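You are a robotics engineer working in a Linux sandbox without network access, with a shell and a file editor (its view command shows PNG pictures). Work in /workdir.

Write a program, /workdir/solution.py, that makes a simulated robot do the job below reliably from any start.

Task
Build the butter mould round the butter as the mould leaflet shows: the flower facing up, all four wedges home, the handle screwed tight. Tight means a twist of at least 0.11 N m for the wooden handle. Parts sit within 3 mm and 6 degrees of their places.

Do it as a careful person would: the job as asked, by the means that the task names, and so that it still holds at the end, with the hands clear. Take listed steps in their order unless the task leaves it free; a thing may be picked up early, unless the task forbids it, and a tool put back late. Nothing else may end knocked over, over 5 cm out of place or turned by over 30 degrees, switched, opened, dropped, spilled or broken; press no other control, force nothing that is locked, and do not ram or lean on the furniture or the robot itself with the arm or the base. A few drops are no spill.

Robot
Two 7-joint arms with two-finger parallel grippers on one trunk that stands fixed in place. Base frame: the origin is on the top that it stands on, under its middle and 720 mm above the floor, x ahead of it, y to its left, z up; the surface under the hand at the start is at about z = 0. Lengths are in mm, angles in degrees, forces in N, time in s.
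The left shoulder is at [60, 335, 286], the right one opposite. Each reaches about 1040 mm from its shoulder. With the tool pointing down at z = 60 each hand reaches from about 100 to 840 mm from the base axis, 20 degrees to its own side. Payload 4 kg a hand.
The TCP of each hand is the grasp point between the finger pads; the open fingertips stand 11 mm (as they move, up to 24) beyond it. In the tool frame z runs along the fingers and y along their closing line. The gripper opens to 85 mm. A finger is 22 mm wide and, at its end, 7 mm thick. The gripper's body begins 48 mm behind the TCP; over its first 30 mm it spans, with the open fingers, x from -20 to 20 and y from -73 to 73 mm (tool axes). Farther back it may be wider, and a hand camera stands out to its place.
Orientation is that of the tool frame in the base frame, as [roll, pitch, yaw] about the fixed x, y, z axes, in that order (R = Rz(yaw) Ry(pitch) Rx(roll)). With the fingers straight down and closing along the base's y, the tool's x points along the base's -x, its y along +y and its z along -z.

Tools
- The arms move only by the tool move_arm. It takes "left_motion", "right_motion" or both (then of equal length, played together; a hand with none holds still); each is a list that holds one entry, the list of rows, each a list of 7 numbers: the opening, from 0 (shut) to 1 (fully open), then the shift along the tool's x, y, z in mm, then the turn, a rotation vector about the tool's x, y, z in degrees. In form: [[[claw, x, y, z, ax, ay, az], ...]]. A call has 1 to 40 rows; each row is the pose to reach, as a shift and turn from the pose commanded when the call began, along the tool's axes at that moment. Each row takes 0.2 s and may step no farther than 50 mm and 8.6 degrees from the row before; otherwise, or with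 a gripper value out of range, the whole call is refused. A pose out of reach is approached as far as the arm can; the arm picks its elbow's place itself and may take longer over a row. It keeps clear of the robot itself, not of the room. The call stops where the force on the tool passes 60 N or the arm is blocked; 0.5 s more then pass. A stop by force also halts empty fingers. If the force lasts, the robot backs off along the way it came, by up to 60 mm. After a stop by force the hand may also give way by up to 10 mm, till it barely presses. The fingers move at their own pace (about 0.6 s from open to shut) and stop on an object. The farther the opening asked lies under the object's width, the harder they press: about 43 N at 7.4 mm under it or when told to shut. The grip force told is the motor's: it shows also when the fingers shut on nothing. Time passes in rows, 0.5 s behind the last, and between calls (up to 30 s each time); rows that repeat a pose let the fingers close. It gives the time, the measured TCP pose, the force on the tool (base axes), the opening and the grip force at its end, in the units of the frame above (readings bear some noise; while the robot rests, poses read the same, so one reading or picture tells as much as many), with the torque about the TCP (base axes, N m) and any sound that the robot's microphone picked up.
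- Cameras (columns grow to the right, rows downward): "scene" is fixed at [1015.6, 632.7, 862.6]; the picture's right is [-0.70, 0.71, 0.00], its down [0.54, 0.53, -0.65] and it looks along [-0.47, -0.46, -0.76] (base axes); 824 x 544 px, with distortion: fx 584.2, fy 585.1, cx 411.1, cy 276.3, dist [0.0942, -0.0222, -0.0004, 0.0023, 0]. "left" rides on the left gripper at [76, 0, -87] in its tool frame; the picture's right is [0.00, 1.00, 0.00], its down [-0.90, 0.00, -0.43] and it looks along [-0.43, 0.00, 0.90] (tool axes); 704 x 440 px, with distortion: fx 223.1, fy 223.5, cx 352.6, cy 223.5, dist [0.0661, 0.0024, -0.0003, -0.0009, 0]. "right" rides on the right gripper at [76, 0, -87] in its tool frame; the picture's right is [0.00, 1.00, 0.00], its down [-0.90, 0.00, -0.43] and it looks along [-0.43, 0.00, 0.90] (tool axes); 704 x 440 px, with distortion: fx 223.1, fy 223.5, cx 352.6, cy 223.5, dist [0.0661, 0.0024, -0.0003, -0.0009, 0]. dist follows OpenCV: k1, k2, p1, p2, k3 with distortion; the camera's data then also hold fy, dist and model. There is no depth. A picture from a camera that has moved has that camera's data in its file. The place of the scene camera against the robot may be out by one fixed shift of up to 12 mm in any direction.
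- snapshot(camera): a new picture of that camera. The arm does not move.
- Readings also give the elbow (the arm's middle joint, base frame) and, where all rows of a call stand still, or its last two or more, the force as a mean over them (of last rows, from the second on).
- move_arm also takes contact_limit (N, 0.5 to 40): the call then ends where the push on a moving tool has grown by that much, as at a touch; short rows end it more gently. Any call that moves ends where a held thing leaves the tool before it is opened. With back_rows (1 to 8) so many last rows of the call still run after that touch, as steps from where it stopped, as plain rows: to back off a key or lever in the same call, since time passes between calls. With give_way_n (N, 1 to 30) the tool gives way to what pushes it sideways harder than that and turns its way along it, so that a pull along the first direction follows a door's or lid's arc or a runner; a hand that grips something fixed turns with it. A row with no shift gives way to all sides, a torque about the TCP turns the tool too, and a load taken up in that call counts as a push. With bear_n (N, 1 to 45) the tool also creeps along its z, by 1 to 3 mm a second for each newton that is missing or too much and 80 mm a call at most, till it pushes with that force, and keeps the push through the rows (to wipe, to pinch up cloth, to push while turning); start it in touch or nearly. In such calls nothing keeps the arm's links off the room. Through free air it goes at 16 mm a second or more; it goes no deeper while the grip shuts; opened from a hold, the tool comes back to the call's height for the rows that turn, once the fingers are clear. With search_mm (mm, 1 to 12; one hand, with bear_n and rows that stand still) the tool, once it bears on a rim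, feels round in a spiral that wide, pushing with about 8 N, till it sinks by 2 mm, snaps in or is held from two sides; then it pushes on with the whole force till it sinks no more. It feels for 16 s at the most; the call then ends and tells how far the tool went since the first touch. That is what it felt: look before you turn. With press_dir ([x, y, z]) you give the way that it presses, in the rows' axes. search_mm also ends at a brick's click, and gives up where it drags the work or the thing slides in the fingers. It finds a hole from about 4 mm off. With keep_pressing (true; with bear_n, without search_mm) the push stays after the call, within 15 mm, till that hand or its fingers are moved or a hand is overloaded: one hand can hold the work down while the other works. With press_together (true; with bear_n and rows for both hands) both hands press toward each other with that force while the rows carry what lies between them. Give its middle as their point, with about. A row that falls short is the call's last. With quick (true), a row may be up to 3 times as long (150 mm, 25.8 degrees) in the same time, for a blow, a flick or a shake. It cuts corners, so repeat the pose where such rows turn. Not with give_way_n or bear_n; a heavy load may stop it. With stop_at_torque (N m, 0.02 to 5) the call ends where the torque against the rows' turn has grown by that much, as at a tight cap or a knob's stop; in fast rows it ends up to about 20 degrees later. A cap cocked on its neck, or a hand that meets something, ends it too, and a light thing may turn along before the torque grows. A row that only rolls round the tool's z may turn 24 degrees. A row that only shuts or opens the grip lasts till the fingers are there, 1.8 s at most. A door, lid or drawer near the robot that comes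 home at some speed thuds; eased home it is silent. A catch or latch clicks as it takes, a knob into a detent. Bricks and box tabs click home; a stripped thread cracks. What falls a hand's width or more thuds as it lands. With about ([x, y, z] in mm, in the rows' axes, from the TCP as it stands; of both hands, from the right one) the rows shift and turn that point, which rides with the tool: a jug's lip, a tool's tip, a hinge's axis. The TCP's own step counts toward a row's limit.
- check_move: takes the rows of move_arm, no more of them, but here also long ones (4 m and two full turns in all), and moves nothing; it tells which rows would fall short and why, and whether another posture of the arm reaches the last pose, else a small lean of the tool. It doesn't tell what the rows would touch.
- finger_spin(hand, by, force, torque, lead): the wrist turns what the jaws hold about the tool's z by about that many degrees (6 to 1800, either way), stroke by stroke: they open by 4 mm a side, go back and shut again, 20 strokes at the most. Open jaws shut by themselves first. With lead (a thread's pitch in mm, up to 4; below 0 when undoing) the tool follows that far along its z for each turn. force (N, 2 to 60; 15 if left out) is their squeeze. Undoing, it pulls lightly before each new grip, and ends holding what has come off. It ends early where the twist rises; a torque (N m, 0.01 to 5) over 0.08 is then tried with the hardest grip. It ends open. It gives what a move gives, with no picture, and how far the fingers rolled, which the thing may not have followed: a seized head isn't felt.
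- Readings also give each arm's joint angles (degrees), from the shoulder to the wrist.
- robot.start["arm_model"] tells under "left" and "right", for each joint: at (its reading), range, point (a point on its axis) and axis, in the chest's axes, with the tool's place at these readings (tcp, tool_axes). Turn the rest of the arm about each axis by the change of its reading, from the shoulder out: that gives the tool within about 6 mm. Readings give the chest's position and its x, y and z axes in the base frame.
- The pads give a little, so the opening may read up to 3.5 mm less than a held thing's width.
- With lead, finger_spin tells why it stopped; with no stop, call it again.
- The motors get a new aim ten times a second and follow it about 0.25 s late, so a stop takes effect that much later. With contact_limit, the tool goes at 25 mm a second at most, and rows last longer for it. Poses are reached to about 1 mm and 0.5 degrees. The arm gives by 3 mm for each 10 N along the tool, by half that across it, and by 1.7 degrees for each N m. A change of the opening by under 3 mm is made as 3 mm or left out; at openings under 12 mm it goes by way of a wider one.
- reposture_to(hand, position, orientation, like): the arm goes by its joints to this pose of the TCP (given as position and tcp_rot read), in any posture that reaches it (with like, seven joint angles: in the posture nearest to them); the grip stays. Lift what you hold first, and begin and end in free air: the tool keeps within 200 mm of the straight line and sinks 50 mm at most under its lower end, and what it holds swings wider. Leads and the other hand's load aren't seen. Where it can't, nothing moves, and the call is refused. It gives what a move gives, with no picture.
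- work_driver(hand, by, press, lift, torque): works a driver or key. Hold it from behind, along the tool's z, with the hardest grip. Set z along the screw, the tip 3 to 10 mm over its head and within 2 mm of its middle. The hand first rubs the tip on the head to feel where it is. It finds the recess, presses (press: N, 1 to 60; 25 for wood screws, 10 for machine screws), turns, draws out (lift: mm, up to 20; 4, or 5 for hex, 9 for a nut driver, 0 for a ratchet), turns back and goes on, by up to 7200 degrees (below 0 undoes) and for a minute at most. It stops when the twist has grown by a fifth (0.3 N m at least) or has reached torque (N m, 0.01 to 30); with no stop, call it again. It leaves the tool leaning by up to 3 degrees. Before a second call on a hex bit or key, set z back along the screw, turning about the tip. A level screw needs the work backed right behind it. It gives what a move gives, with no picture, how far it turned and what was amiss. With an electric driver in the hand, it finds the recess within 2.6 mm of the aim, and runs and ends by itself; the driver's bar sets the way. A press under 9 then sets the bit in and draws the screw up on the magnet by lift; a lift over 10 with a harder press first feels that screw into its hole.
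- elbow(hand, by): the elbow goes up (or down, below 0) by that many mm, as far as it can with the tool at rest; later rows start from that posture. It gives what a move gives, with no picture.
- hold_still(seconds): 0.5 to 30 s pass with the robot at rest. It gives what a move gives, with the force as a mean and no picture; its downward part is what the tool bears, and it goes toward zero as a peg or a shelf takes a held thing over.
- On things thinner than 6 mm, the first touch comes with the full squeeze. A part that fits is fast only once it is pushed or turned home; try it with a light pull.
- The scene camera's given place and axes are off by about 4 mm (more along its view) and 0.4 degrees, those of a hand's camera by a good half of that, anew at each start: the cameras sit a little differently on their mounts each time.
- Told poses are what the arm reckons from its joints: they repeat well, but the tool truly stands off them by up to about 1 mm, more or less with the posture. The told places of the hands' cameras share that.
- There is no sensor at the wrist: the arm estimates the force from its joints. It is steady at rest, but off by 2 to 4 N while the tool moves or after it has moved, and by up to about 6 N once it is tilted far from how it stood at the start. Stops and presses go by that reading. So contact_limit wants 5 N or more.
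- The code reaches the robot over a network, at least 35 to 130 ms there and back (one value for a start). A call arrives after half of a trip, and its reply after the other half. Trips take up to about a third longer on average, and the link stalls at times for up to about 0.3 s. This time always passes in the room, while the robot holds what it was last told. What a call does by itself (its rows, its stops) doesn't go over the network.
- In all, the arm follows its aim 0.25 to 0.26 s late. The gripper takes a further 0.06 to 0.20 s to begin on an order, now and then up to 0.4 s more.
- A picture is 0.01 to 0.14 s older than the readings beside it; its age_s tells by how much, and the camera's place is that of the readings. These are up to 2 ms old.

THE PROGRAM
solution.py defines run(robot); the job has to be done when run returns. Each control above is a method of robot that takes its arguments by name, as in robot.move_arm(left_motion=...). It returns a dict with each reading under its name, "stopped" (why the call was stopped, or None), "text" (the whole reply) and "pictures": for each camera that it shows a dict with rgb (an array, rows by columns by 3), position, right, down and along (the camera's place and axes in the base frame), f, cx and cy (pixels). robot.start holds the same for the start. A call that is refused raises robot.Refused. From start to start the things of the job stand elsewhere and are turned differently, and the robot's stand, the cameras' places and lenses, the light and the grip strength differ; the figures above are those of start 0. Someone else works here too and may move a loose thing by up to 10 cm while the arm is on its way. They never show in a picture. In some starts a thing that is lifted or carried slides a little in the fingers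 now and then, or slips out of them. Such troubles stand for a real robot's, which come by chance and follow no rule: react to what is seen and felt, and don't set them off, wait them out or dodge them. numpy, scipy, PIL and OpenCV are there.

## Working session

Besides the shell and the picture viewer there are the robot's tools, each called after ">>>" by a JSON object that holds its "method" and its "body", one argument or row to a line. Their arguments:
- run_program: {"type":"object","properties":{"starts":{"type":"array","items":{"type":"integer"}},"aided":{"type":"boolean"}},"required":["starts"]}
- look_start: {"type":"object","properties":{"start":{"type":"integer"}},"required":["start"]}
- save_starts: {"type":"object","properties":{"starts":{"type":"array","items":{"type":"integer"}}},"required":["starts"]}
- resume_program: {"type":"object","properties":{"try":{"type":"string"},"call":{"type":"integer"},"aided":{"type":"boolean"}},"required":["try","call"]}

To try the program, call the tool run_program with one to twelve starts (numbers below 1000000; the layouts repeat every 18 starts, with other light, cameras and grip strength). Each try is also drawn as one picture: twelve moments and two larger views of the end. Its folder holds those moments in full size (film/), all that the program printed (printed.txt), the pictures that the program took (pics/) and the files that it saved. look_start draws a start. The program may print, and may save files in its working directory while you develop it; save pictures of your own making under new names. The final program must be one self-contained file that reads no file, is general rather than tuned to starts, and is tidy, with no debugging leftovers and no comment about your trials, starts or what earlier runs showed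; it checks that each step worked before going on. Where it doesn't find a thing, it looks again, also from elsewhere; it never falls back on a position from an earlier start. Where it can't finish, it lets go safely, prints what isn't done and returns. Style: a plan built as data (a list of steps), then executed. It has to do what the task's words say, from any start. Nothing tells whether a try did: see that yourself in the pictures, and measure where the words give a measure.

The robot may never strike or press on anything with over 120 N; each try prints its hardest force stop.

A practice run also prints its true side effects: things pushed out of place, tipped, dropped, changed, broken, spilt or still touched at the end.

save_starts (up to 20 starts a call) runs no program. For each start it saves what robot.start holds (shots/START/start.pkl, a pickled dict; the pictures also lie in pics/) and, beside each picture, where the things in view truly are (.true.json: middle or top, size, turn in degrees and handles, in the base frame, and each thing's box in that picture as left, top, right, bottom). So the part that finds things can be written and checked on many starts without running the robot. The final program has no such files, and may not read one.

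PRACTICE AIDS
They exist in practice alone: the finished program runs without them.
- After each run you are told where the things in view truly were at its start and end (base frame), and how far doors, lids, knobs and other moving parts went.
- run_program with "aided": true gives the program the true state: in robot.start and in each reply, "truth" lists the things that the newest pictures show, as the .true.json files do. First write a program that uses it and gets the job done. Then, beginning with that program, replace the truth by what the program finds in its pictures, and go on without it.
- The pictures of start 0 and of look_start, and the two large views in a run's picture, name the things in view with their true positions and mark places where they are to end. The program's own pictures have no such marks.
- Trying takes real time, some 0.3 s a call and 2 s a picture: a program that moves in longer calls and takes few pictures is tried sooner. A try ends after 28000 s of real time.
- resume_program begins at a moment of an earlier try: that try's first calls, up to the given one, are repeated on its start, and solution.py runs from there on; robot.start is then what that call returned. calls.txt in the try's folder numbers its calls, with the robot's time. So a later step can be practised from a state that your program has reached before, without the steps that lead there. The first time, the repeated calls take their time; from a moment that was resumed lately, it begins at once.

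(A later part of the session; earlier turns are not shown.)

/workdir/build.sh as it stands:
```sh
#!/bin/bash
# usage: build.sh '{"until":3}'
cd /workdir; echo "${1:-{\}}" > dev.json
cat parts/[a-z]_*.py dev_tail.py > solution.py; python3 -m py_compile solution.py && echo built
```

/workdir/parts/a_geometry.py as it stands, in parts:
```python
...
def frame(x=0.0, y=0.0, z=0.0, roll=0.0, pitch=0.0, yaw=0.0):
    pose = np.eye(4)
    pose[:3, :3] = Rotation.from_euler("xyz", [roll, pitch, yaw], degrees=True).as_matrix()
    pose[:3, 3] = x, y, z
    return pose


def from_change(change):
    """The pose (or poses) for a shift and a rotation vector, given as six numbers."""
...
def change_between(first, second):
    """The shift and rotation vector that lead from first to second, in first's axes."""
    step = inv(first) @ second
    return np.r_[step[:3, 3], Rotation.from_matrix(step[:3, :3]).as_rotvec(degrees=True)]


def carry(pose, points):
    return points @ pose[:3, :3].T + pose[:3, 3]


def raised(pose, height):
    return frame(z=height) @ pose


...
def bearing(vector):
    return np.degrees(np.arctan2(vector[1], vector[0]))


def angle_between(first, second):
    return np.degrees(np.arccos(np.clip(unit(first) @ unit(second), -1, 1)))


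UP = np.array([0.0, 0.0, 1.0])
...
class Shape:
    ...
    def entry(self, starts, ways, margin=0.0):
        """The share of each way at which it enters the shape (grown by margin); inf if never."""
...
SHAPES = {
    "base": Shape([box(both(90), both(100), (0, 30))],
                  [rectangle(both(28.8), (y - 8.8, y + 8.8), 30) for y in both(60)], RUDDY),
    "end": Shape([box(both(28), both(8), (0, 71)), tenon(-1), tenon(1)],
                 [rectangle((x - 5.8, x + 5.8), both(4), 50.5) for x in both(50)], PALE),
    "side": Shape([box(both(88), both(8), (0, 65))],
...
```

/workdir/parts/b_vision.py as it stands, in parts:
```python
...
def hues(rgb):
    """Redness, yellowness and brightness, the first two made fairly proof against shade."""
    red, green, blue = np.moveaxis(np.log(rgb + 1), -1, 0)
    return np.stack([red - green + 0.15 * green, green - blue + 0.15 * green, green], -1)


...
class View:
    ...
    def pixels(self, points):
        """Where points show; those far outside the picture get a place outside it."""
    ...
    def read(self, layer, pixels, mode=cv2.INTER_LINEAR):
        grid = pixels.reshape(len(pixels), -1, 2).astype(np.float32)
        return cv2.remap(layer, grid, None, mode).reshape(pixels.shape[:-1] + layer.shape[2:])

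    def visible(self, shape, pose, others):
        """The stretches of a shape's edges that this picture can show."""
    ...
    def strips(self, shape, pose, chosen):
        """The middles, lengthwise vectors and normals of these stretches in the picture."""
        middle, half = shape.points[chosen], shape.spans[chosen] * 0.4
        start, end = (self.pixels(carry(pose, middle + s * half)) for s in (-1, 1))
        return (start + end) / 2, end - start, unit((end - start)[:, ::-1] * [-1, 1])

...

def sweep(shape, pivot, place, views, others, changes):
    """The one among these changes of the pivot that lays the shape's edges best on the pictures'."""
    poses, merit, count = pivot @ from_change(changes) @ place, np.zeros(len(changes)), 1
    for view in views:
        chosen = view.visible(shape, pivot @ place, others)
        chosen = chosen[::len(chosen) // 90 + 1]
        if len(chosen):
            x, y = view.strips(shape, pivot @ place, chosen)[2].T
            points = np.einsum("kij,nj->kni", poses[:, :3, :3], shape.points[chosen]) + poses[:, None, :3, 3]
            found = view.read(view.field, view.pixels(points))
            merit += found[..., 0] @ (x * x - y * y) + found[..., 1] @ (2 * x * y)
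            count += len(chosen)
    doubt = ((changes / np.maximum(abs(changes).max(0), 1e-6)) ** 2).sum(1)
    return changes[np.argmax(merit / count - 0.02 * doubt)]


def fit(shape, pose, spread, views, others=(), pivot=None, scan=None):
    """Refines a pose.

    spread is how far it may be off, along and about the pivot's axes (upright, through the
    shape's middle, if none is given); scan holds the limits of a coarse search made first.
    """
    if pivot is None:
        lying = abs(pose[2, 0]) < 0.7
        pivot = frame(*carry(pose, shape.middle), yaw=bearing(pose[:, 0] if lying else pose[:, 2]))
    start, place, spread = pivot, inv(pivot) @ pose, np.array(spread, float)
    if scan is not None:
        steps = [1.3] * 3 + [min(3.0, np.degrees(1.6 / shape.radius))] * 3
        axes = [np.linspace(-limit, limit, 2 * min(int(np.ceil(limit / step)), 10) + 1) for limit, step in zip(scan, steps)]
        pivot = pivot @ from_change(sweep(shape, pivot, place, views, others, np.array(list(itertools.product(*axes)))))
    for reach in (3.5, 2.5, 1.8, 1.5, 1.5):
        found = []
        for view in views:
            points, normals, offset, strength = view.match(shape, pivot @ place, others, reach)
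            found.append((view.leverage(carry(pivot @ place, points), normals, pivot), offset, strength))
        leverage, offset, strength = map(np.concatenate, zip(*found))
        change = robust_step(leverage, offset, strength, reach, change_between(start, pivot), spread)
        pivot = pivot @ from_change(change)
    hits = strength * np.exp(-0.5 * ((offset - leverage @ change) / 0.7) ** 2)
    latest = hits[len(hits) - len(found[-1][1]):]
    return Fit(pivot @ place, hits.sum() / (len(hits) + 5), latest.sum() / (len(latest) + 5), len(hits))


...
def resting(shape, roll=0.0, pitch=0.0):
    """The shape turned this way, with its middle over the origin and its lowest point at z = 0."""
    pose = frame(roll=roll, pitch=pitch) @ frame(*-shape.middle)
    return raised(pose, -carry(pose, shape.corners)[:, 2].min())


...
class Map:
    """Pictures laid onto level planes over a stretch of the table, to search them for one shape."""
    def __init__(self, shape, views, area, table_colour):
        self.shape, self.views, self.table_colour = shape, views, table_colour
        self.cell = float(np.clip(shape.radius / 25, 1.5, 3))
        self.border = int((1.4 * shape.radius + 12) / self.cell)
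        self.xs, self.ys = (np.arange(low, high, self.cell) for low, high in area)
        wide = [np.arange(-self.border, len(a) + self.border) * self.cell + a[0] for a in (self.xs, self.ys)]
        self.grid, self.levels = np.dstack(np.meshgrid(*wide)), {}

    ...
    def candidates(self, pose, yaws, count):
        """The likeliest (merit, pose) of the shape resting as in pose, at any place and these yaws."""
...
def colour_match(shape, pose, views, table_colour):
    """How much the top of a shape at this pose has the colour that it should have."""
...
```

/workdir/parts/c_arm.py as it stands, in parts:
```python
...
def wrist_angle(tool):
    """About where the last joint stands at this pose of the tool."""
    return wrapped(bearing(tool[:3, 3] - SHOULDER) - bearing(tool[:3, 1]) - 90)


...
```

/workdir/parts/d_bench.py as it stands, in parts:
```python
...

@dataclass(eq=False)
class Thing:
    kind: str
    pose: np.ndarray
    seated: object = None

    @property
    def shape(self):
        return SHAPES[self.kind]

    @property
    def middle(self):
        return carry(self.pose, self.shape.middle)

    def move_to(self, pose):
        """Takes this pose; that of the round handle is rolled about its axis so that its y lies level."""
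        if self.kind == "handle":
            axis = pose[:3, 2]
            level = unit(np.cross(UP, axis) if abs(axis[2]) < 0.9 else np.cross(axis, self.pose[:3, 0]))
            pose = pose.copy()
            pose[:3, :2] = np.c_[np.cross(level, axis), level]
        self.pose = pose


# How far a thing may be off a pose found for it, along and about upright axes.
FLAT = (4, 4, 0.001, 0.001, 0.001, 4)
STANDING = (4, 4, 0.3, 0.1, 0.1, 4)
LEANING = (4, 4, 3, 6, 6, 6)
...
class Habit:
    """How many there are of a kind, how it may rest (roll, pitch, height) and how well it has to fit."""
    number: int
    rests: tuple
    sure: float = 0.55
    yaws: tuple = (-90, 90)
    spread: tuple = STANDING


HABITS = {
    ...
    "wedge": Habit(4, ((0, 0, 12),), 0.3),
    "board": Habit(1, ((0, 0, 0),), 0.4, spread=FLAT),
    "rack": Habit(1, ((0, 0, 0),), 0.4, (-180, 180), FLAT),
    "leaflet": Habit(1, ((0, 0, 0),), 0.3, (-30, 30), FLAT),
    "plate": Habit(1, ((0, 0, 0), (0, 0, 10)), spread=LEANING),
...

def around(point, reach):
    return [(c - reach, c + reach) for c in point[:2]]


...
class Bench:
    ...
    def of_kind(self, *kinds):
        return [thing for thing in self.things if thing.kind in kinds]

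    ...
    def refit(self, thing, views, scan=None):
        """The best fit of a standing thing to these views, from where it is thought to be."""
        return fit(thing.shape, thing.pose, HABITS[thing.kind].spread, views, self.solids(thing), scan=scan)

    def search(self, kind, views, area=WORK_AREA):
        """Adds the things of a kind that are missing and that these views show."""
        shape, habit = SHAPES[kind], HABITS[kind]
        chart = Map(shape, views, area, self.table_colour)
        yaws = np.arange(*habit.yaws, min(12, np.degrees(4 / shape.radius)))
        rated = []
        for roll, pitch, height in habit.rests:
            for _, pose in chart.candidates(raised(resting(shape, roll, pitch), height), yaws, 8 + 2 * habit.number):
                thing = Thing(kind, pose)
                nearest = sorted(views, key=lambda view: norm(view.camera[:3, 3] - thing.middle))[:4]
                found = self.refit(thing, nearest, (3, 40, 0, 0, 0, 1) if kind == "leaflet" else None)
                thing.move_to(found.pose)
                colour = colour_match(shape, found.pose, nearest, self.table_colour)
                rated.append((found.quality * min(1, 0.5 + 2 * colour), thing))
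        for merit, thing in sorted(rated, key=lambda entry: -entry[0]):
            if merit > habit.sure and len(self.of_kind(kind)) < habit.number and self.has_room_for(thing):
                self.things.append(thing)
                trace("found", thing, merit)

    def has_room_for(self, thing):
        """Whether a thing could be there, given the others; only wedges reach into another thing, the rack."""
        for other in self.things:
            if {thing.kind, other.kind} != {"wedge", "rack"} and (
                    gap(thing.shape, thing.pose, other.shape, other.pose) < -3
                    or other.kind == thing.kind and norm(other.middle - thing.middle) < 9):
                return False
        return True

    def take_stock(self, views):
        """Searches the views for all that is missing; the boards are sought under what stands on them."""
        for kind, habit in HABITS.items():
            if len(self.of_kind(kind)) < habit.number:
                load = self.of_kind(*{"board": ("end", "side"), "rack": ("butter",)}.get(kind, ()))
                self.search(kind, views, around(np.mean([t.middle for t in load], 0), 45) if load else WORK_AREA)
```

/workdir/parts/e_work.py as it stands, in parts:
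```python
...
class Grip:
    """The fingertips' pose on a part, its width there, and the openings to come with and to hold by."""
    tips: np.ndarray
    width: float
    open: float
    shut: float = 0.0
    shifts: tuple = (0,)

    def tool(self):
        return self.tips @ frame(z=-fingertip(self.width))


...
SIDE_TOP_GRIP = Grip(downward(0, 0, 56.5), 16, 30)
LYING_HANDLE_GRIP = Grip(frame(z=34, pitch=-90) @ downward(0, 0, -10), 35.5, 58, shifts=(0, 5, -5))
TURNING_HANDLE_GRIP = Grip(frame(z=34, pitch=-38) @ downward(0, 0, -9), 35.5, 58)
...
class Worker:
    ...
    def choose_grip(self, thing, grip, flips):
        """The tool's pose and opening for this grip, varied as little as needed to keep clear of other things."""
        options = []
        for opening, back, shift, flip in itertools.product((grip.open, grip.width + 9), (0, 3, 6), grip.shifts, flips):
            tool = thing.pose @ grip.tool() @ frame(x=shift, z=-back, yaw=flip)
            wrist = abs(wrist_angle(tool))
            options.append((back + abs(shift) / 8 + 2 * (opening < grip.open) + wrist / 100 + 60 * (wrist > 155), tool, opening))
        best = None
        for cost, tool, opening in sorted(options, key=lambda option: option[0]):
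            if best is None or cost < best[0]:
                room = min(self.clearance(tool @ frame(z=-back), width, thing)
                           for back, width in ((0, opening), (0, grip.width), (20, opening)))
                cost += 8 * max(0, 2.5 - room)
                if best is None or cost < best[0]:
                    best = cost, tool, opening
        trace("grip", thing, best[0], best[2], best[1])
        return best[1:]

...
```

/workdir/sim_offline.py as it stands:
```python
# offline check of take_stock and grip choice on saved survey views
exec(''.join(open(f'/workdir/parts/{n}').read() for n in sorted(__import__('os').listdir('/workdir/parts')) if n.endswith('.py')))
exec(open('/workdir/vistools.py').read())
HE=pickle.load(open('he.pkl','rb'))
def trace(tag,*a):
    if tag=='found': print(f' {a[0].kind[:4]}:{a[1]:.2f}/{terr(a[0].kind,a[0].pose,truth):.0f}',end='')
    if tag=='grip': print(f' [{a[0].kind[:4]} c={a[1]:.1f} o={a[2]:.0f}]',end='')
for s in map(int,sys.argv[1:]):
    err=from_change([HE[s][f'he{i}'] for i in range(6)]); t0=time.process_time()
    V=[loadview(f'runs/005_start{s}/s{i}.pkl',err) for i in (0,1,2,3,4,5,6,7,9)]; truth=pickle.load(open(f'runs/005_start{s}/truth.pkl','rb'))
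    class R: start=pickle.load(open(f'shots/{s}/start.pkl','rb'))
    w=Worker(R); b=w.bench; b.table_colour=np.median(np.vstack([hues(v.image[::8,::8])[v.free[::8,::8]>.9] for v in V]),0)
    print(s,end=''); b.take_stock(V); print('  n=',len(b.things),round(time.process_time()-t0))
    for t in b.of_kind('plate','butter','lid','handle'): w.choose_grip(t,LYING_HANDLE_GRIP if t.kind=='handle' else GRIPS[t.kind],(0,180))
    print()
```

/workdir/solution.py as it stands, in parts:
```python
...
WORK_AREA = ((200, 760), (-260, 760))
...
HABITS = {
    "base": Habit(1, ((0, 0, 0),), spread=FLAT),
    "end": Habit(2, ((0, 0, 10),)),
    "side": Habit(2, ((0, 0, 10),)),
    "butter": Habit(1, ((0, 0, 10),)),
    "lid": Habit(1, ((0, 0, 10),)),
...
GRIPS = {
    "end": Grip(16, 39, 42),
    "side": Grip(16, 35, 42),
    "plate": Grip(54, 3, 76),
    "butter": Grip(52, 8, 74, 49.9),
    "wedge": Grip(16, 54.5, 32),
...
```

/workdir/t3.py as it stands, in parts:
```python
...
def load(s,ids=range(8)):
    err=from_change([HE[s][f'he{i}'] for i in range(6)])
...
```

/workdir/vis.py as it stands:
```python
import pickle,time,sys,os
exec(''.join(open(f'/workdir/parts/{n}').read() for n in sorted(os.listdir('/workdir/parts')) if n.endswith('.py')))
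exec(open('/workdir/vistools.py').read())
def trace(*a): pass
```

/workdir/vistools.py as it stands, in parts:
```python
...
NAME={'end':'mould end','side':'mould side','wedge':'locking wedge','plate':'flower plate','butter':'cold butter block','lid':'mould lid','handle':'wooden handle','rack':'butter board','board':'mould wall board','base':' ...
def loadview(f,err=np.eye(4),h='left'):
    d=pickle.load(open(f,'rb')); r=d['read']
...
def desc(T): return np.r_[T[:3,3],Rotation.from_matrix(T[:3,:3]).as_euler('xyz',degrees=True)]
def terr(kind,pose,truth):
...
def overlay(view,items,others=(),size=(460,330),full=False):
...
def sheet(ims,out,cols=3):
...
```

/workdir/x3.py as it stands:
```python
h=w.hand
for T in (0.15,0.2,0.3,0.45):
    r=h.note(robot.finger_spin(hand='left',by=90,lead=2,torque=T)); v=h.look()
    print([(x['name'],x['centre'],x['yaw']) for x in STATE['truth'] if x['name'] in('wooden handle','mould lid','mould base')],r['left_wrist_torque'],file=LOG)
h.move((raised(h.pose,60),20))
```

View /workdir/v/h.png

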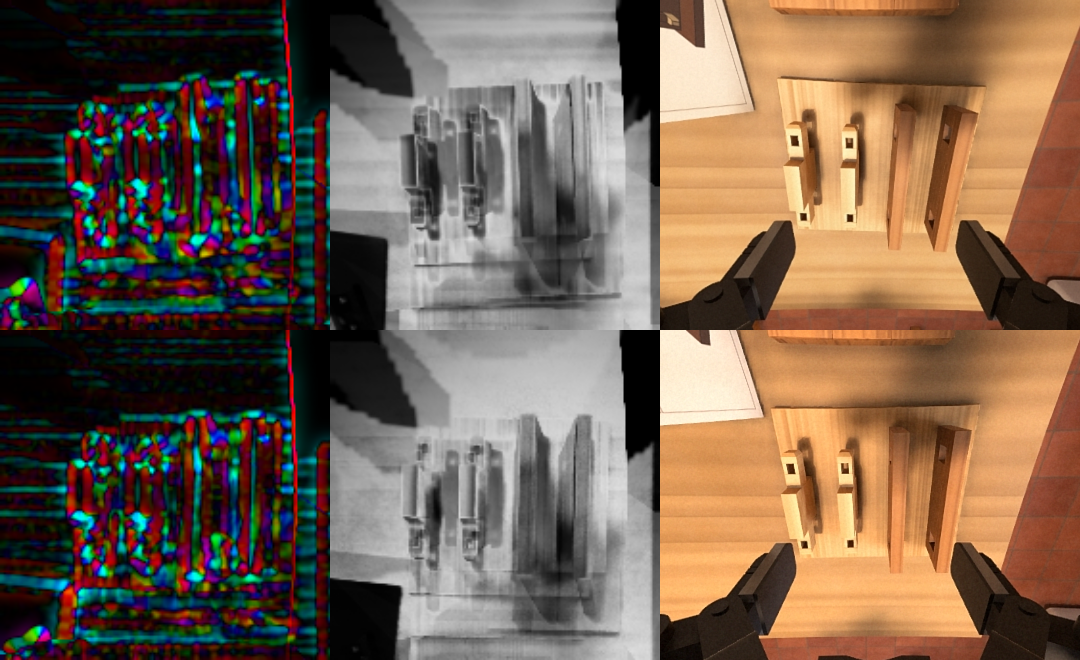

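```bash
cd /workdir && python3 - <<'E'
import re
p='parts/b_vision.py'; s=open(p).read()
old=s[s.index('def sweep('):s.index('def fit(')]
new='''def upright_pivot(shape, pose):
    """Upright axes through the shape's middle."""
    lying = abs(pose[2, 0]) < 0.7
    return frame(*carry(pose, shape.middle), yaw=bearing(pose[:, 0] if lying else pose[:, 2]))


def sweep(shape, pose, pivot, limits, views, others):
    """The merit and pivot that lay the shape's edges best on the pictures', within limits of shift and turn."""
    steps = [1.3] * 3 + [min(3.0, np.degrees(1.6 / shape.radius))] * 3
    axes = [np.linspace(-limit, limit, 2 * min(int(np.ceil(limit / step)), 10) + 1) for limit, step in zip(limits, steps)]
    changes = np.array(list(itertools.product(*axes)))
    pivots = pivot @ from_change(changes)
    poses, merit, count = pivots @ inv(pivot) @ pose, np.zeros(len(changes)), 10
    for view in views:
        chosen = view.visible(shape, pose, others)
        chosen = chosen[::len(chosen) // 90 + 1]
        if len(chosen):
            x, y = view.strips(shape, pose, chosen)[2].T
            points = shape.points[chosen] @ poses[:, :3, :3].transpose(0, 2, 1) + poses[:, None, :3, 3]
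            found = view.read(view.field, view.pixels(points))
            merit += found[..., 0] @ (x * x - y * y) + found[..., 1] @ (2 * x * y)
            count += len(chosen)
    merit = merit / count - 0.02 * ((changes / np.maximum(limits, 1e-6)) ** 2).sum(1)
    return merit.max(), pivots[merit.argmax()]


'''
s=s.replace(old,new)
old=s[s.index('    if pivot is None:'):s.index('    for reach in (3.5')]
new='''    start = upright_pivot(shape, pose) if pivot is None else pivot
    place, spread = inv(start) @ pose, np.array(spread, float)
    pivot = start if scan is None else sweep(shape, pose, start, scan, views, others)[1]
'''
s=s.replace(old,new)
open(p,'w').write(s)
E
cat > t8.py <<'E'
from vis import *
HE=pickle.load(open('he.pkl','rb'))
cell=float(sys.argv[1])
for s in range(9):
  err=from_change([HE[s][f'he{i}'] for i in range(6)])
  V=[loadview(f'runs/005_start{s}/s{i}.pkl',err) for i in (0,1,2,3,4,5,6,7,9)]; truth=pickle.load(open(f'runs/005_start{s}/truth.pkl','rb'))
  tc=np.median(np.vstack([hues(v.image[::8,::8])[v.free[::8,::8]>.9] for v in V]),0)
  print(s,end=': ')
  for kind in sys.argv[2:]:
    t0=time.process_time()
    shape,habit=SHAPES[kind],HABITS[kind]
    r=shape.radius; shape.radius=cell*25; chart=Map(shape,V,WORK_AREA,tc); shape.radius=r
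    chart.border=int((1.4*r+12)/chart.cell); wide=[np.arange(-chart.border,len(a)+chart.border)*chart.cell+a[0] for a in (chart.xs,chart.ys)]; chart.grid=np.dstack(np.meshgrid(*wide))
    yaws=np.arange(*habit.yaws,min(12,np.degrees(2*cell/shape.radius)))
    L=[]
    for roll,pitch,h in habit.rests:
      C=chart.candidates(raised(resting(shape,roll,pitch),h),yaws,80); t1=time.process_time()
      for i,(m,pose) in enumerate(C):
        c=carry(pose,shape.middle); near=sorted(V,key=lambda v:norm(v.camera[:3,3]-c))[:3]; pv=upright_pivot(shape,pose)
        m2,pv2=sweep(shape,pose,pv,(2.5,2.5,0,0,0,2.5),near,())
        L.append((m2,i,terr(kind,pv2@inv(pv)@pose,truth)))
    L.sort(reverse=True)
    print(kind,*[f'{i}>{j}({m:.2f},e{e:.0f})' for j,(m,i,e) in enumerate(L) if e<5][:4],f'false {max(m for m,i,e in L if e>15):.2f} t{t1-t0:.0f}+{time.process_time()-t1:.0f}',end=' | ')
  print()
E
(python3 t8.py 2 end side > v/o1.txt &  python3 t8.py 3 end side > v/o2.txt; wait); cat v/o1.txt v/o2.txt
```

```text
0: end 1>0(0.46,e1) 0>1(0.36,e1) false 0.34 t3+0 | side 0>0(0.68,e1) 2>1(0.59,e1) false 0.45 t3+1 | 
1: end 0>0(0.42,e1) 3>9(0.29,e3) false 0.37 t3+0 | side 4>0(0.65,e1) 0>1(0.63,e2) false 0.53 t3+0 | 
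2: end 1>0(0.44,e0) 0>1(0.42,e1) false 0.31 t3+0 | side 0>0(0.64,e1) 5>1(0.55,e1) false 0.52 t3+1 | 
3: end 7>0(0.48,e1) 13>6(0.31,e3) false 0.37 t3+0 | side 0>0(0.67,e1) 16>1(0.63,e2) false 0.60 t3+0 | 
4: end 0>0(0.41,e0) 1>1(0.41,e1) false 0.38 t3+0 | side 0>0(0.62,e3) 3>1(0.60,e1) false 0.50 t3+1 | 
5: end 0>0(0.44,e1) 1>2(0.39,e1) false 0.41 t3+0 | side 0>0(0.65,e2) 4>3(0.52,e2) false 0.57 t3+0 | 
6: end 0>0(0.44,e1) 2>1(0.41,e1) false 0.36 t3+0 | side 0>0(0.73,e1) 3>1(0.63,e1) false 0.62 t3+0 | 
7: end 0>0(0.40,e2) 1>3(0.29,e3) false 0.38 t3+0 | side 0>0(0.69,e1) 5>1(0.60,e2) false 0.57 t3+0 | 
8: end 20>0(0.41,e1) 18>1(0.35,e1) false 0.34 t3+0 | side 0>0(0.65,e1) 3>1(0.53,e2) false 0.48 t3+0 | 
0: end 29>0(0.42,e1) 36>1(0.34,e1) false 0.34 t1+0 | side 0>0(0.65,e2) 3>1(0.54,e1) false 0.49 t1+0 | 
1: end 24>0(0.38,e1) 72>3(0.34,e3) false 0.35 t1+0 | side 4>0(0.66,e1) 0>1(0.64,e1) false 0.55 t1+1 | 
2: end 17>0(0.42,e1) 26>1(0.37,e2) false 0.31 t1+0 | side 0>0(0.64,e1) 14>1(0.53,e1) false 0.49 t1+0 | 
3: end false 0.37 t1+0 | side 0>0(0.66,e1) 28>1(0.61,e2) false 0.53 t1+0 | 
4: end 15>0(0.41,e2) 4>1(0.40,e1) false 0.34 t1+0 | side 0>0(0.61,e2) 4>1(0.56,e2) false 0.48 t1+0 | 
5: end 3>0(0.40,e1) 56>1(0.38,e1) false 0.37 t1+0 | side 0>0(0.63,e1) 4>2(0.53,e1) false 0.56 t1+1 | 
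6: end false 0.36 t2+0 | side 0>0(0.71,e2) 5>1(0.61,e1) false 0.55 t1+1 | 
7: end 59>0(0.39,e1) 16>1(0.36,e2) false 0.33 t1+0 | side 0>0(0.68,e2) 3>1(0.62,e1) false 0.56 t1+0 | 
8: end false 0.33 t1+0 | side 0>0(0.64,e1) 11>1(0.53,e1) false 0.49 t1+1 | 
```

```bash
cd /workdir && python3 - <<'E'
p='parts/b_vision.py'; s=open(p).read()
s=s.replace("self.cell = float(np.clip(shape.radius / 25, 1.5, 3))","self.cell = 1.5 if shape.radius < 45 else 2.0 if shape.radius < 120 else 3.0")
open(p,'w').write(s)
p='parts/d_bench.py'; s=open(p).read()
old=s[s.index('    def search(self'):s.index('    def has_room_for')]
new='''    def guesses(self, kind, views, area, rests):
        """Things of this kind that the views may show, each with its merit."""
        shape, habit = SHAPES[kind], HABITS[kind]
        chart, screened = Map(shape, views, area, self.table_colour), []
        yaws = np.arange(*habit.yaws, min(12, np.degrees(2 * chart.cell / shape.radius)))
        for roll, pitch, height in rests:
            for _, pose in chart.candidates(raised(resting(shape, roll, pitch), height), yaws, 60):
                pivot = upright_pivot(shape, pose)
                nearest = sorted(views, key=lambda view: norm(view.camera[:3, 3] - pivot[:3, 3]))[:4]
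                merit, moved = sweep(shape, pose, pivot, habit.scan, nearest, ())
                screened.append((merit, Thing(kind, moved @ inv(pivot) @ pose), nearest))
        for _, thing, nearest in sorted(screened, key=lambda entry: -entry[0])[:10 + 3 * habit.number]:
            found = self.refit(thing, nearest)
            thing.move_to(found.pose)
            yield found.quality * min(1, 0.5 + 2 * colour_match(shape, found.pose, nearest, self.table_colour)), thing

    def missing(self, *kinds):
        return [kind for kind in kinds if len(self.of_kind(kind)) < HABITS[kind].number]

    def search(self, kinds, views, area=WORK_AREA):
        """Adds the missing things of these kinds that the views show, the surest first."""
        rated = [entry for kind in self.missing(*kinds) for entry in self.guesses(kind, views, area, HABITS[kind].rests)]
        for merit, thing in sorted(rated, key=lambda entry: -entry[0]):
            if merit > HABITS[thing.kind].sure and self.missing(thing.kind) and self.has_room_for(thing):
                self.things.append(thing)
                trace("found", thing, merit)

'''
s=s.replace(old,new)
old=s[s.index('    def take_stock'):]
new='''    def take_stock(self, views):
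        """Searches the views for all that is missing; the boards are sought under what stands on them."""
        self.search([kind for kind in HABITS if kind not in LOADS], views)
        for kind, load in LOADS.items():
            if self.of_kind(*load):
                self.search([kind], views, around(np.mean([thing.middle for thing in self.of_kind(*load)], 0), 45))
'''
s=s.replace(old,new)
s=s.replace('''    spread: tuple = STANDING
''','''    spread: tuple = STANDING
    scan: tuple = (2.5, 2.5, 0, 0, 0, 2.5)
''')
s=s.replace('''0.3, (-30, 30), FLAT),''','''0.3, (-30, 30), FLAT, (3, 40, 0, 0, 0, 1)),''')
s=s.replace('''

def around(''','''LOADS = {"board": ("end", "side"), "rack": ("butter",)}


def around(''',1)
open(p,'w').write(s)
E
(python3 sim_offline.py 0 1 2 3 4 > v/o1.txt &  python3 sim_offline.py 5 6 7 8 > v/o2.txt; wait); cat v/o1.txt v/o2.txt
```

```text
0 end:0.87/1 plat:0.86/1 base:0.85/1 end:0.84/1 side:0.83/1 butt:0.82/1 side:0.82/1 hand:0.78/1 lid:0.77/1 leaf:0.74/20 wedg:0.66/0 wedg:0.65/0 wedg:0.58/0 wedg:0.55/1 boar:0.58/1 rack:0.69/2  n= 16 50
 [plat c=0.5 o=76] [butt c=0.1 o=74] [hand c=0.8 o=58] [lid c=0.2 o=50]
1 plat:0.89/1 side:0.86/1 butt:0.85/0 side:0.84/1 end:0.84/1 base:0.82/0 leaf:0.77/20 lid:0.76/0 hand:0.74/0 wedg:0.63/0 wedg:0.61/0 wedg:0.45/1 wedg:0.40/1 boar:0.57/1 rack:0.43/3  n= 15 49
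 [plat c=0.8 o=76] [butt c=0.2 o=74] [lid c=0.3 o=50] [hand c=48.3 o=44]
2 butt:0.84/1 base:0.77/0 leaf:0.73/21 plat:0.72/1 side:0.71/1 lid:0.69/1 end:0.66/1 end:0.62/0 wedg:0.56/1 hand:0.55/1 wedg:0.54/1 wedg:0.48/1 wedg:0.32/2 boar:0.46/2  n= 14 48
 [butt c=0.1 o=74] [plat c=0.3 o=76] [lid c=0.2 o=50] [hand c=0.7 o=58]
3 leaf:0.87/22 end:0.84/1 butt:0.83/2 side:0.82/1 end:0.81/1 plat:0.80/1 base:0.77/1 lid:0.72/1 side:0.70/1 hand:0.66/1 wedg:0.66/1 wedg:0.63/1 wedg:0.60/1 wedg:0.50/1 boar:0.59/2 rack:0.44/33  n= 16 48
 [butt c=0.1 o=74] [plat c=0.1 o=76] [lid c=0.2 o=50] [hand c=0.6 o=58]
4 plat:0.88/1 butt:0.83/1 base:0.82/1 side:0.80/1 lid:0.77/1 side:0.76/0 end:0.74/1 end:0.73/1 leaf:0.69/21 hand:0.63/1 wedg:0.62/0 wedg:0.54/1 wedg:0.41/1 wedg:0.32/1 boar:0.56/0 rack:0.65/1  n= 16 48
 [plat c=0.6 o=76] [butt c=0.2 o=74] [lid c=0.2 o=50] [hand c=14.2 o=44]
5 plat:0.82/1 base:0.81/1 side:0.81/1 butt:0.80/1 end:0.79/1 end:0.78/1 leaf:0.75/21 lid:0.75/0 side:0.74/0 hand:0.70/1 wedg:0.59/1 wedg:0.57/1 wedg:0.44/3 wedg:0.40/1 boar:0.60/1 rack:0.64/1  n= 16 49
 [plat c=0.8 o=76] [butt c=0.2 o=74] [lid c=0.3 o=50] [hand c=110.6 o=44]
6 base:0.86/0 leaf:0.85/20 plat:0.85/1 end:0.80/1 butt:0.79/1 lid:0.75/0 side:0.71/1 wedg:0.69/0 end:0.68/1 wedg:0.68/0 side:0.67/2 hand:0.65/1 wedg:0.55/0 wedg:0.48/2 boar:0.60/2  n= 15 49
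 [plat c=2.0 o=63] [butt c=0.2 o=74] [lid c=0.2 o=50] [hand c=0.4 o=58]
7 base:0.80/1 hand:0.77/2 plat:0.74/2 end:0.71/2 leaf:0.70/999 butt:0.69/2 side:0.69/4 lid:0.67/1 wedg:0.64/1 wedg:0.61/1 side:0.57/4 wedg:0.47/1 wedg:0.46/1 boar:0.53/1 rack:0.41/8  n= 15 47
 [hand c=0.6 o=58] [plat c=3.0 o=76] [butt c=0.1 o=74] [lid c=0.2 o=50]
8 plat:0.86/1 end:0.84/1 butt:0.83/1 base:0.80/0 side:0.77/1 lid:0.76/0 leaf:0.75/21 end:0.72/1 wedg:0.67/0 wedg:0.65/0 wedg:0.62/0 wedg:0.59/1 side:0.59/1 hand:0.59/0 boar:0.53/1 rack:0.68/1  n= 16 48
 [plat c=2.2 o=76] [butt c=0.1 o=74] [lid c=0.2 o=50] [hand c=0.3 o=58]
```

```bash
cd /workdir && cat > t8.py <<'E'
from vis import *
HE=pickle.load(open('he.pkl','rb'))
for s,kind in ((1,'end'),(2,'side'),(7,'end'),(7,'side'),(8,'side')):
  err=from_change([HE[s][f'he{i}'] for i in range(6)])
  V=[loadview(f'runs/005_start{s}/s{i}.pkl',err) for i in (0,1,2,3,4,5,6,7,9)]; truth=pickle.load(open(f'runs/005_start{s}/truth.pkl','rb'))
  tc=np.median(np.vstack([hues(v.image[::8,::8])[v.free[::8,::8]>.9] for v in V]),0)
  shape,habit=SHAPES[kind],HABITS[kind]
  chart=Map(shape,V,WORK_AREA,tc); yaws=np.arange(*habit.yaws,min(12,np.degrees(2*chart.cell/shape.radius)))
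  C=chart.candidates(raised(resting(shape),10),yaws,80)
  print(s,kind,change_between(np.eye(4),err))
  for t in truth:
    if t['name']==NAME[kind]:
      T=frame(*t['centre'][:2],10,yaw=t['yaw']+(90 if kind=='end' else 0)); near=sorted(V,key=lambda v:norm(v.camera[:3,3]-T[:3,3]))[:4]
      f=fit(shape,T,STANDING,near); g=fit(shape,T,(4,4,2,.3,.3,4),near)
      print('  true',desc(T)[[0,1,5]],f'sweep {sweep(shape,T,upright_pivot(shape,T),(2.5,2.5,0,0,0,2.5),near,())[0]:.2f} q {f.quality:.2f} {desc(f.pose)[[0,1,5]]} free {g.quality:.2f} z{g.pose[2,3]:.1f}',[ (i,desc(p)[[0,1,5]]) for i,(m,p) in enumerate(C) if norm(p[:2,3]-T[:2,3])<12])
E
python3 t8.py
```

```text
1 end [-0.37  2.57  3.23 -0.13  0.1  -0.04]
  true [484. -59. -85.] sweep 0.45 q 0.79 [483.71 -59.43 -85.36] free 0.80 z10.4 [(3, array([478.  , -62.  ,  87.64]))]
  true [424. -64. -85.] sweep 0.47 q 0.84 [423.55 -64.09 -85.49] free 0.84 z10.1 [(0, array([424.  , -62.  , -86.65]))]
2 side [ 0.06  0.15  4.51 -0.06 -0.03  0.27]
  true [603. -60.  83.] sweep 0.65 q 0.71 [603.49 -60.48  82.77] free 0.72 z10.4 [(0, array([604.  , -62.  ,  82.83]))]
  true [543. -53.  83.] sweep 0.59 q 0.59 [543.51 -52.5   82.57] free 0.59 z11.1 [(5, array([542.  , -52.  ,  82.83]))]
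7 end [-0.84  0.55 -2.16  0.04  0.12 -0.72]
  true [476. -52. -86.] sweep 0.43 q 0.58 [476.48 -53.41 -85.54] free 0.58 z10.2 [(1, array([472.  , -56.  ,  87.64]))]
  true [416. -57. -86.] sweep 0.42 q 0.71 [417.05 -58.37 -85.35] free 0.72 z11.3 [(0, array([416.  , -58.  , -86.65]))]
7 side [-0.84  0.55 -2.16  0.04  0.12 -0.72]
  true [595. -43.  94.] sweep 0.65 q 0.53 [596.51 -43.31  94.47] free 0.62 z10.9 [(0, array([596.  , -44.  , -85.13]))]
  true [535. -48.  94.] sweep 0.63 q 0.52 [536.54 -49.68  94.09] free 0.61 z7.2 [(5, array([536.  , -52.  , -85.13]))]
8 side [ 3.81  1.17 -1.85 -0.11  0.06 -0.3 ]
  true [597. -84.  74.] sweep 0.72 q 0.77 [597.33 -84.21  73.65] free 0.77 z9.8 [(0, array([600.  , -84.  ,  73.09]))]
  true [539. -67.  74.] sweep 0.61 q 0.68 [539.46 -67.5   73.66] free 0.68 z9.9 [(3, array([540.  , -70.  ,  73.09]))]
```

```bash
cd /workdir && python3 - <<'E'
p='parts/d_bench.py'; s=open(p).read()
s=s.replace("scan: tuple = (2.5, 2.5, 0, 0, 0, 2.5)","scan: tuple = (6, 6, 0, 0, 0, 8)").replace("sure: float = 0.55","sure: float = 0.48")
s=s.replace('''"board": Habit(1, ((0, 0, 0),), 0.4, spread=FLAT),
    "rack": Habit(1, ((0, 0, 0),), 0.4, (-180, 180), FLAT),''','''"board": Habit(1, ((0, 0, 0),), 0.35, spread=FLAT),
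    "rack": Habit(1, ((0, 0, 0),), 0.35, (-180, 180), FLAT),''')
s=s.replace("STANDING = (4, 4, 0.3, 0.1, 0.1, 4)","STANDING = (4, 4, 0.5, 0.1, 0.1, 4)")
open(p,'w').write(s)
p='parts/b_vision.py'; s=open(p).read()
s=s.replace("steps = [1.3] * 3 + [min(3.0, np.degrees(1.6 / shape.radius))] * 3","steps = [1.5] * 3 + [min(3.0, np.degrees(2 / shape.radius))] * 3")
open(p,'w').write(s)
E
(python3 sim_offline.py 0 1 2 3 4 > v/o1.txt &  python3 sim_offline.py 5 6 7 8 > v/o2.txt; wait); cat v/o1.txt v/o2.txt | grep -v '^ \['
```

```text
0 end:0.87/1 plat:0.86/1 base:0.85/1 end:0.84/1 side:0.83/1 butt:0.82/1 side:0.82/1 hand:0.78/1 lid:0.77/1 leaf:0.74/20 wedg:0.68/0 wedg:0.66/0 wedg:0.65/1 wedg:0.58/0 boar:0.58/1 rack:0.67/2  n= 16 57
1 plat:0.89/1 side:0.86/1 butt:0.85/1 side:0.84/1 end:0.84/1 base:0.82/0 end:0.79/0 leaf:0.77/20 lid:0.76/0 hand:0.75/0 wedg:0.63/0 wedg:0.60/0 wedg:0.48/3 wedg:0.40/2 boar:0.58/1 rack:0.43/3  n= 16 53
2 butt:0.84/1 base:0.77/0 leaf:0.73/21 plat:0.72/1 side:0.71/1 lid:0.68/1 end:0.66/1 end:0.63/0 wedg:0.57/1 side:0.55/1 hand:0.55/1 wedg:0.54/1 wedg:0.52/1 wedg:0.36/2 boar:0.47/2  n= 15 52
3 leaf:0.87/22 butt:0.84/2 end:0.83/1 side:0.82/1 end:0.81/1 plat:0.81/1 base:0.77/1 lid:0.72/1 side:0.70/1 hand:0.67/1 wedg:0.66/2 wedg:0.65/1 wedg:0.60/1 wedg:0.51/3 boar:0.59/2 rack:0.45/33  n= 16 51
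4 plat:0.88/1 butt:0.83/1 base:0.82/1 side:0.80/1 lid:0.77/1 side:0.76/0 end:0.74/1 end:0.73/1 leaf:0.69/21 hand:0.63/1 wedg:0.62/0 wedg:0.56/1 wedg:0.42/1 wedg:0.35/1 boar:0.56/0 rack:0.65/1  n= 16 52
5 plat:0.82/1 base:0.81/1 side:0.81/1 butt:0.80/1 end:0.79/1 end:0.79/1 lid:0.76/1 leaf:0.75/21 side:0.74/1 hand:0.69/1 wedg:0.59/1 wedg:0.59/1 wedg:0.46/2 wedg:0.36/1 boar:0.59/1 rack:0.64/1  n= 16 55
6 base:0.86/0 leaf:0.85/20 plat:0.85/1 end:0.81/1 butt:0.80/1 lid:0.75/0 side:0.73/2 wedg:0.70/0 side:0.69/3 end:0.68/1 wedg:0.68/0 hand:0.65/1 wedg:0.56/0 wedg:0.53/3 boar:0.59/2  n= 15 53
7 base:0.80/1 hand:0.77/2 plat:0.74/2 end:0.71/2 side:0.71/5 butt:0.70/2 leaf:0.70/999 lid:0.67/1 wedg:0.65/1 wedg:0.60/1 side:0.59/5 end:0.58/1 wedg:0.57/1 wedg:0.37/2 boar:0.53/1 rack:0.41/8  n= 16 51
8 plat:0.86/1 end:0.84/1 butt:0.84/1 base:0.80/0 side:0.77/1 lid:0.76/0 leaf:0.75/21 end:0.72/1 wedg:0.68/0 wedg:0.65/0 hand:0.62/0 wedg:0.62/0 side:0.60/1 wedg:0.59/1 boar:0.53/1 rack:0.68/1  n= 16 51
```

```bash
cd /workdir && cat > t8.py <<'E'
from vis import *
HE=pickle.load(open('he.pkl','rb')); ims=[]
for s in (2,3,6,7):
  kind='rack'
  err=from_change([HE[s][f'he{i}'] for i in range(6)])
  V=[loadview(f'runs/005_start{s}/s{i}.pkl',err) for i in (0,1,2,3,4,5,6,7,9)]; truth=pickle.load(open(f'runs/005_start{s}/truth.pkl','rb'))
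  tc=np.median(np.vstack([hues(v.image[::8,::8])[v.free[::8,::8]>.9] for v in V]),0)
  shape,habit=SHAPES[kind],HABITS[kind]
  t=[t for t in truth if t['name']==NAME[kind]][0]
  T=frame(*t['centre'][:2],0,yaw=t['yaw']-90); near=sorted(V,key=lambda v:norm(v.camera[:3,3]-T[:3,3]))[:4]
  f=fit(shape,T,FLAT,near); print(s,t['centre'],t['yaw'],f.quality,desc(f.pose))
  chart=Map(shape,V,around(T[:3,3],45),tc); yaws=np.arange(*habit.yaws,min(12,np.degrees(2*chart.cell/shape.radius)))
  print([(round(float(m),2),desc(p)[[0,1,5]].round()) for m,p in chart.candidates(resting(shape),yaws,6)])
  if s in(2,6): ims.append(overlay(V[0],[(shape,f.pose)],size=(520,400)))
sheet(ims,'v/h.png',2)
E
python3 t8.py
```

```text
2 [516.0, 470.0, 21.0] 92.0 0.5322094143376956 [517.36 469.71  -0.     0.    -0.     2.39]
[(0.32, array([ 519.,  470., -176.])), (0.25, array([486., 470.,   3.])), (0.22, array([ 540.,  470., -176.])), (0.22, array([ 516.,  512., -176.])), (0.2, array([519., 425.,   3.])), (0.2, array([ 480.,  437., -161.]))]
3 [505.0, 461.0, 21.0] 91.0 0.5999573893967385 [504.32 459.86  -0.     0.    -0.     1.68]
[(0.34, array([ 508.,  458., -178.])), (0.28, array([466., 458.,   2.])), (0.24, array([ 505.,  503., -178.])), (0.21, array([511., 419., -91.])), (0.21, array([490., 443., 173.])), (0.2, array([469., 440., -87.]))]
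6 [509.0, 465.0, 21.0] 90.0 0.5790784353087118 [510.05 464.65  -0.    -0.    -0.     0.32]
[(0.28, array([ 512.,  459., -180.])), (0.27, array([ 512.,  507., -180.])), (0.25, array([473., 507.,  -0.])), (0.24, array([476., 462.,  -0.])), (0.22, array([464., 420., -80.])), (0.2, array([464., 486.,   9.]))]
7 [490.0, 463.0, 21.0] 91.0 0.5156839866071383 [492.38 463.01  -0.     0.    -0.     1.54]
[(0.32, array([ 496.,  463., -178.])), (0.27, array([463., 460.,   2.])), (0.23, array([529., 463.,  -0.])), (0.2, array([493., 421., -89.])), (0.19, array([466., 421., -87.])), (0.18, array([451., 499., 146.]))]
```

View /workdir/v/h.png

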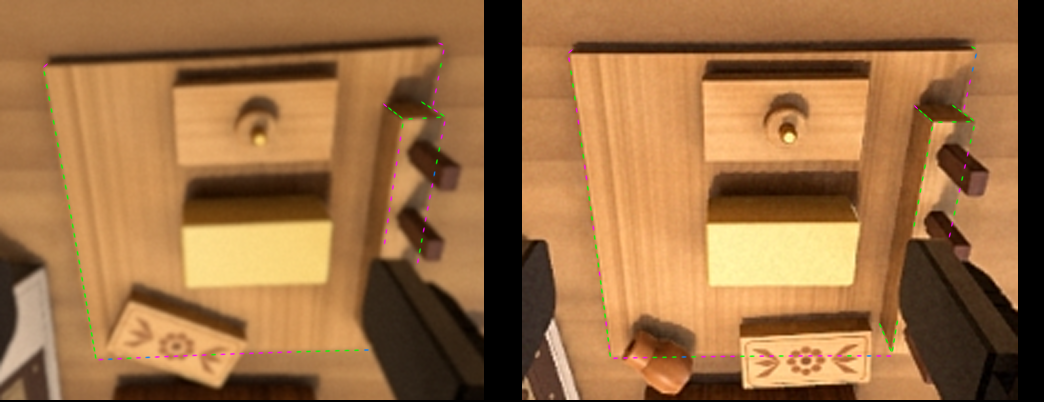

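```bash
cd /workdir && python3 - <<'E'
p='parts/d_bench.py'; s=open(p).read()
old=s[s.index("        yaws = np.arange(*habit.yaws"):s.index("                pivot = upright_pivot")]
new='''        yaws = np.arange(-habit.yaws, habit.yaws, min(12, np.degrees(2 * chart.cell / shape.radius)))
        for (roll, pitch, height), turn in itertools.product(rests, habit.turns):
            for _, pose in chart.candidates(raised(resting(shape, roll, pitch), height), yaws + turn, 60 // len(habit.turns)):
'''
s=s.replace(old,new)
old=s[s.index("@dataclass\nclass Habit"):s.index("LOADS =")]
new='''@dataclass
class Habit:
    """How many there are of a kind, how it may rest (roll, pitch, height) and how well it has to fit."""
    number: int
    rests: tuple
    sure: float = 0.48
    spread: tuple = STANDING
    turns: tuple = (0,)
    yaws: float = 90
    scan: tuple = (6, 6, 0, 0, 0, 8)


HABITS = {
    "base": Habit(1, ((0, 0, 0),), spread=FLAT),
    "end": Habit(2, ((0, 0, 10),)),
    "side": Habit(2, ((0, 0, 10),)),
    "butter": Habit(1, ((0, 0, 10),)),
    "lid": Habit(1, ((0, 0, 10),)),
    "wedge": Habit(4, ((0, 0, 12),), 0.3),
    "plate": Habit(1, ((0, 0, 0), (0, 0, 10)), spread=LEANING),
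    "handle": Habit(1, ((0, 86, 0), (0, 86, 10)), 0.45, LEANING, (0, 180)),
    "board": Habit(1, ((0, 0, 0),), 0.35, FLAT),
    "rack": Habit(1, ((0, 0, 0),), 0.35, FLAT, (0, 180)),
    "leaflet": Habit(1, ((0, 0, 0),), 0.3, FLAT, yaws=30, scan=(3, 40, 0, 0, 0, 1)),
}
'''
s=s.replace(old,new)
open(p,'w').write(s)
p='sim_offline.py'; s=open(p).read()
s=s[:s.index("    for t in b.of_kind")]+'''    h,=b.of_kind('handle'); t=[t for t in truth if t['name']==NAME['handle']][0]; print('    handle',bearing(h.pose[:3,2]).round(),t['yaw'],h.pose[2,2].round(2))
    pickle.dump([(t.kind,t.pose) for t in b.things],open(f'v/things{s}.pkl','wb'))
'''
open(p,'w').write(s)
E
(python3 sim_offline.py 0 1 2 3 4 > v/o1.txt &  python3 sim_offline.py 5 6 7 8 > v/o2.txt; wait); cat v/o1.txt v/o2.txt | sed -E 's/ (end|side|wedg|butt|lid|plat|base|leaf):[0-9./]+//g'
```

```text
0 hand:0.78/1 boar:0.58/1 rack:0.69/2  n= 16 54
    handle -12.0 100.0 0.08
1 hand:0.75/0 boar:0.58/1 rack:0.63/1  n= 16 52
    handle -2.0 -104.0 0.08
2 hand:0.54/1 boar:0.47/2 rack:0.57/1  n= 16 51
    handle -108.0 3.0 0.05
3 hand:0.66/1 boar:0.59/2 rack:0.64/1  n= 16 53
    handle -66.0 36.0 0.07
4 hand:0.62/1 boar:0.56/0 rack:0.64/1  n= 16 53
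    handle -177.0 -79.0 0.09
5 hand:0.69/1 boar:0.59/1 rack:0.64/1  n= 16 53
    handle -57.0 40.0 0.08
6 hand:0.66/1 boar:0.59/2 rack:0.63/1  n= 16 51
    handle -38.0 143.0 0.07
7 hand:0.77/2 boar:0.53/1 rack:0.56/2  n= 16 52
    handle 103.0 86.0 -0.21
8 hand:0.60/0 boar:0.53/1 rack:0.68/1  n= 16 52
    handle 52.0 -48.0 0.08
```

```bash
cd /workdir && ls v/things*.pkl | wc -l && cat > t10.py <<'E'
from vis import *
def trace(tag,*a):
    if tag=='grip': print(f' [{a[0].kind[:4]} c={a[1]:.1f} o={a[2]:.0f} lean={angle_between(a[3][:3,2],-UP):.0f}]',end='')
for s in range(9):
    class R: start=pickle.load(open(f'shots/{s}/start.pkl','rb'))
    w=Worker(R); b=w.bench; b.things=[Thing(k,p) for k,p in pickle.load(open(f'v/things{s}.pkl','rb'))]
    print(s,end='')
    w.choose_grip(b.of_kind('plate')[0],GRIPS['plate'],(0,180))
    b.things=b.of_kind('base','rack','board','leaflet','handle')
    h,=b.of_kind('handle'); w.choose_grip(h,LYING_HANDLE_GRIP,(0,180)); print(h.middle.round(),bearing(h.pose[:3,2]).round())
E
python3 t10.py
```

```text
9
0[618. 346.  27.] -12.0
1[473. 610.  17.] -2.0
2[703. 347.  17.] -108.0
3[647. 255.  17.] -66.0
4[522. 608.  16.] -177.0
5[669. 434.  17.] -57.0
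6[427. 353.  27.] -38.0
7[399. 599.  20.] 103.0
8[673. 557.  17.] 52.0
```

```bash
cd /workdir && python3 - <<'E'
p='parts/e_work.py'; s=open(p).read()
s=s.replace("    shifts: tuple = (0,)\n","    shifts: tuple = (0,)\n    rolls: tuple = (0,)\n")
s=s.replace("shifts=(0, 5, -5))","shifts=(0, 5, -5), rolls=(0, 12, -12, 24, -24))")
s=s.replace('''        for opening, back, shift, flip in itertools.product((grip.open, grip.width + 9), (0, 3, 6), grip.shifts, flips):
            tool = thing.pose @ grip.tool() @ frame(x=shift, z=-back, yaw=flip)
            wrist = abs(wrist_angle(tool))
            options.append((back + abs(shift) / 8 + 2 * (opening < grip.open) + wrist / 100 + 60 * (wrist > 155), tool, opening))
''','''        for opening, back, shift, roll, flip in itertools.product((grip.open, grip.width + 9), (0, 3, 6),
                                                                  grip.shifts, grip.rolls, flips):
            tool = thing.pose @ frame(yaw=roll) @ grip.tool() @ frame(x=shift, z=-back, yaw=flip)
            wrist = abs(wrist_angle(tool))
            cost = back + (abs(shift) + abs(roll)) / 8 + 2 * (opening < grip.open) + wrist / 100 + 60 * (wrist > 155)
            options.append((cost, tool, opening))
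''')
open(p,'w').write(s)
s=open('t10.py').read().replace("from vis import *\n","exec(open('vis.py').read())\n"); open('t10.py','w').write(s)
E
python3 t10.py
```

```text
0 [plat c=0.5 o=76 lean=13] [hand c=0.8 o=58 lean=5][618. 346.  27.] -12.0
1 [plat c=0.8 o=76 lean=1] [hand c=4.9 o=58 lean=13][473. 610.  17.] -2.0
2 [plat c=0.3 o=76 lean=0] [hand c=0.7 o=58 lean=3][703. 347.  17.] -108.0
3 [plat c=0.1 o=76 lean=1] [hand c=0.6 o=58 lean=4][647. 255.  17.] -66.0
4 [plat c=0.6 o=76 lean=0] [hand c=4.8 o=58 lean=13][522. 608.  16.] -177.0
5 [plat c=0.8 o=76 lean=6] [hand c=4.0 o=58 lean=13][669. 434.  17.] -57.0
6 [plat c=2.0 o=63 lean=1] [hand c=0.4 o=58 lean=4][427. 353.  27.] -38.0
7 [plat c=3.0 o=76 lean=1] [hand c=0.6 o=58 lean=12][399. 599.  20.] 103.0
8 [plat c=2.2 o=76 lean=0] [hand c=0.3 o=58 lean=5][673. 557.  17.] 52.0
```

```bash
cd /workdir && ./build.sh '{"extra":"/workdir/x3.py"}'
```

```text
built
```

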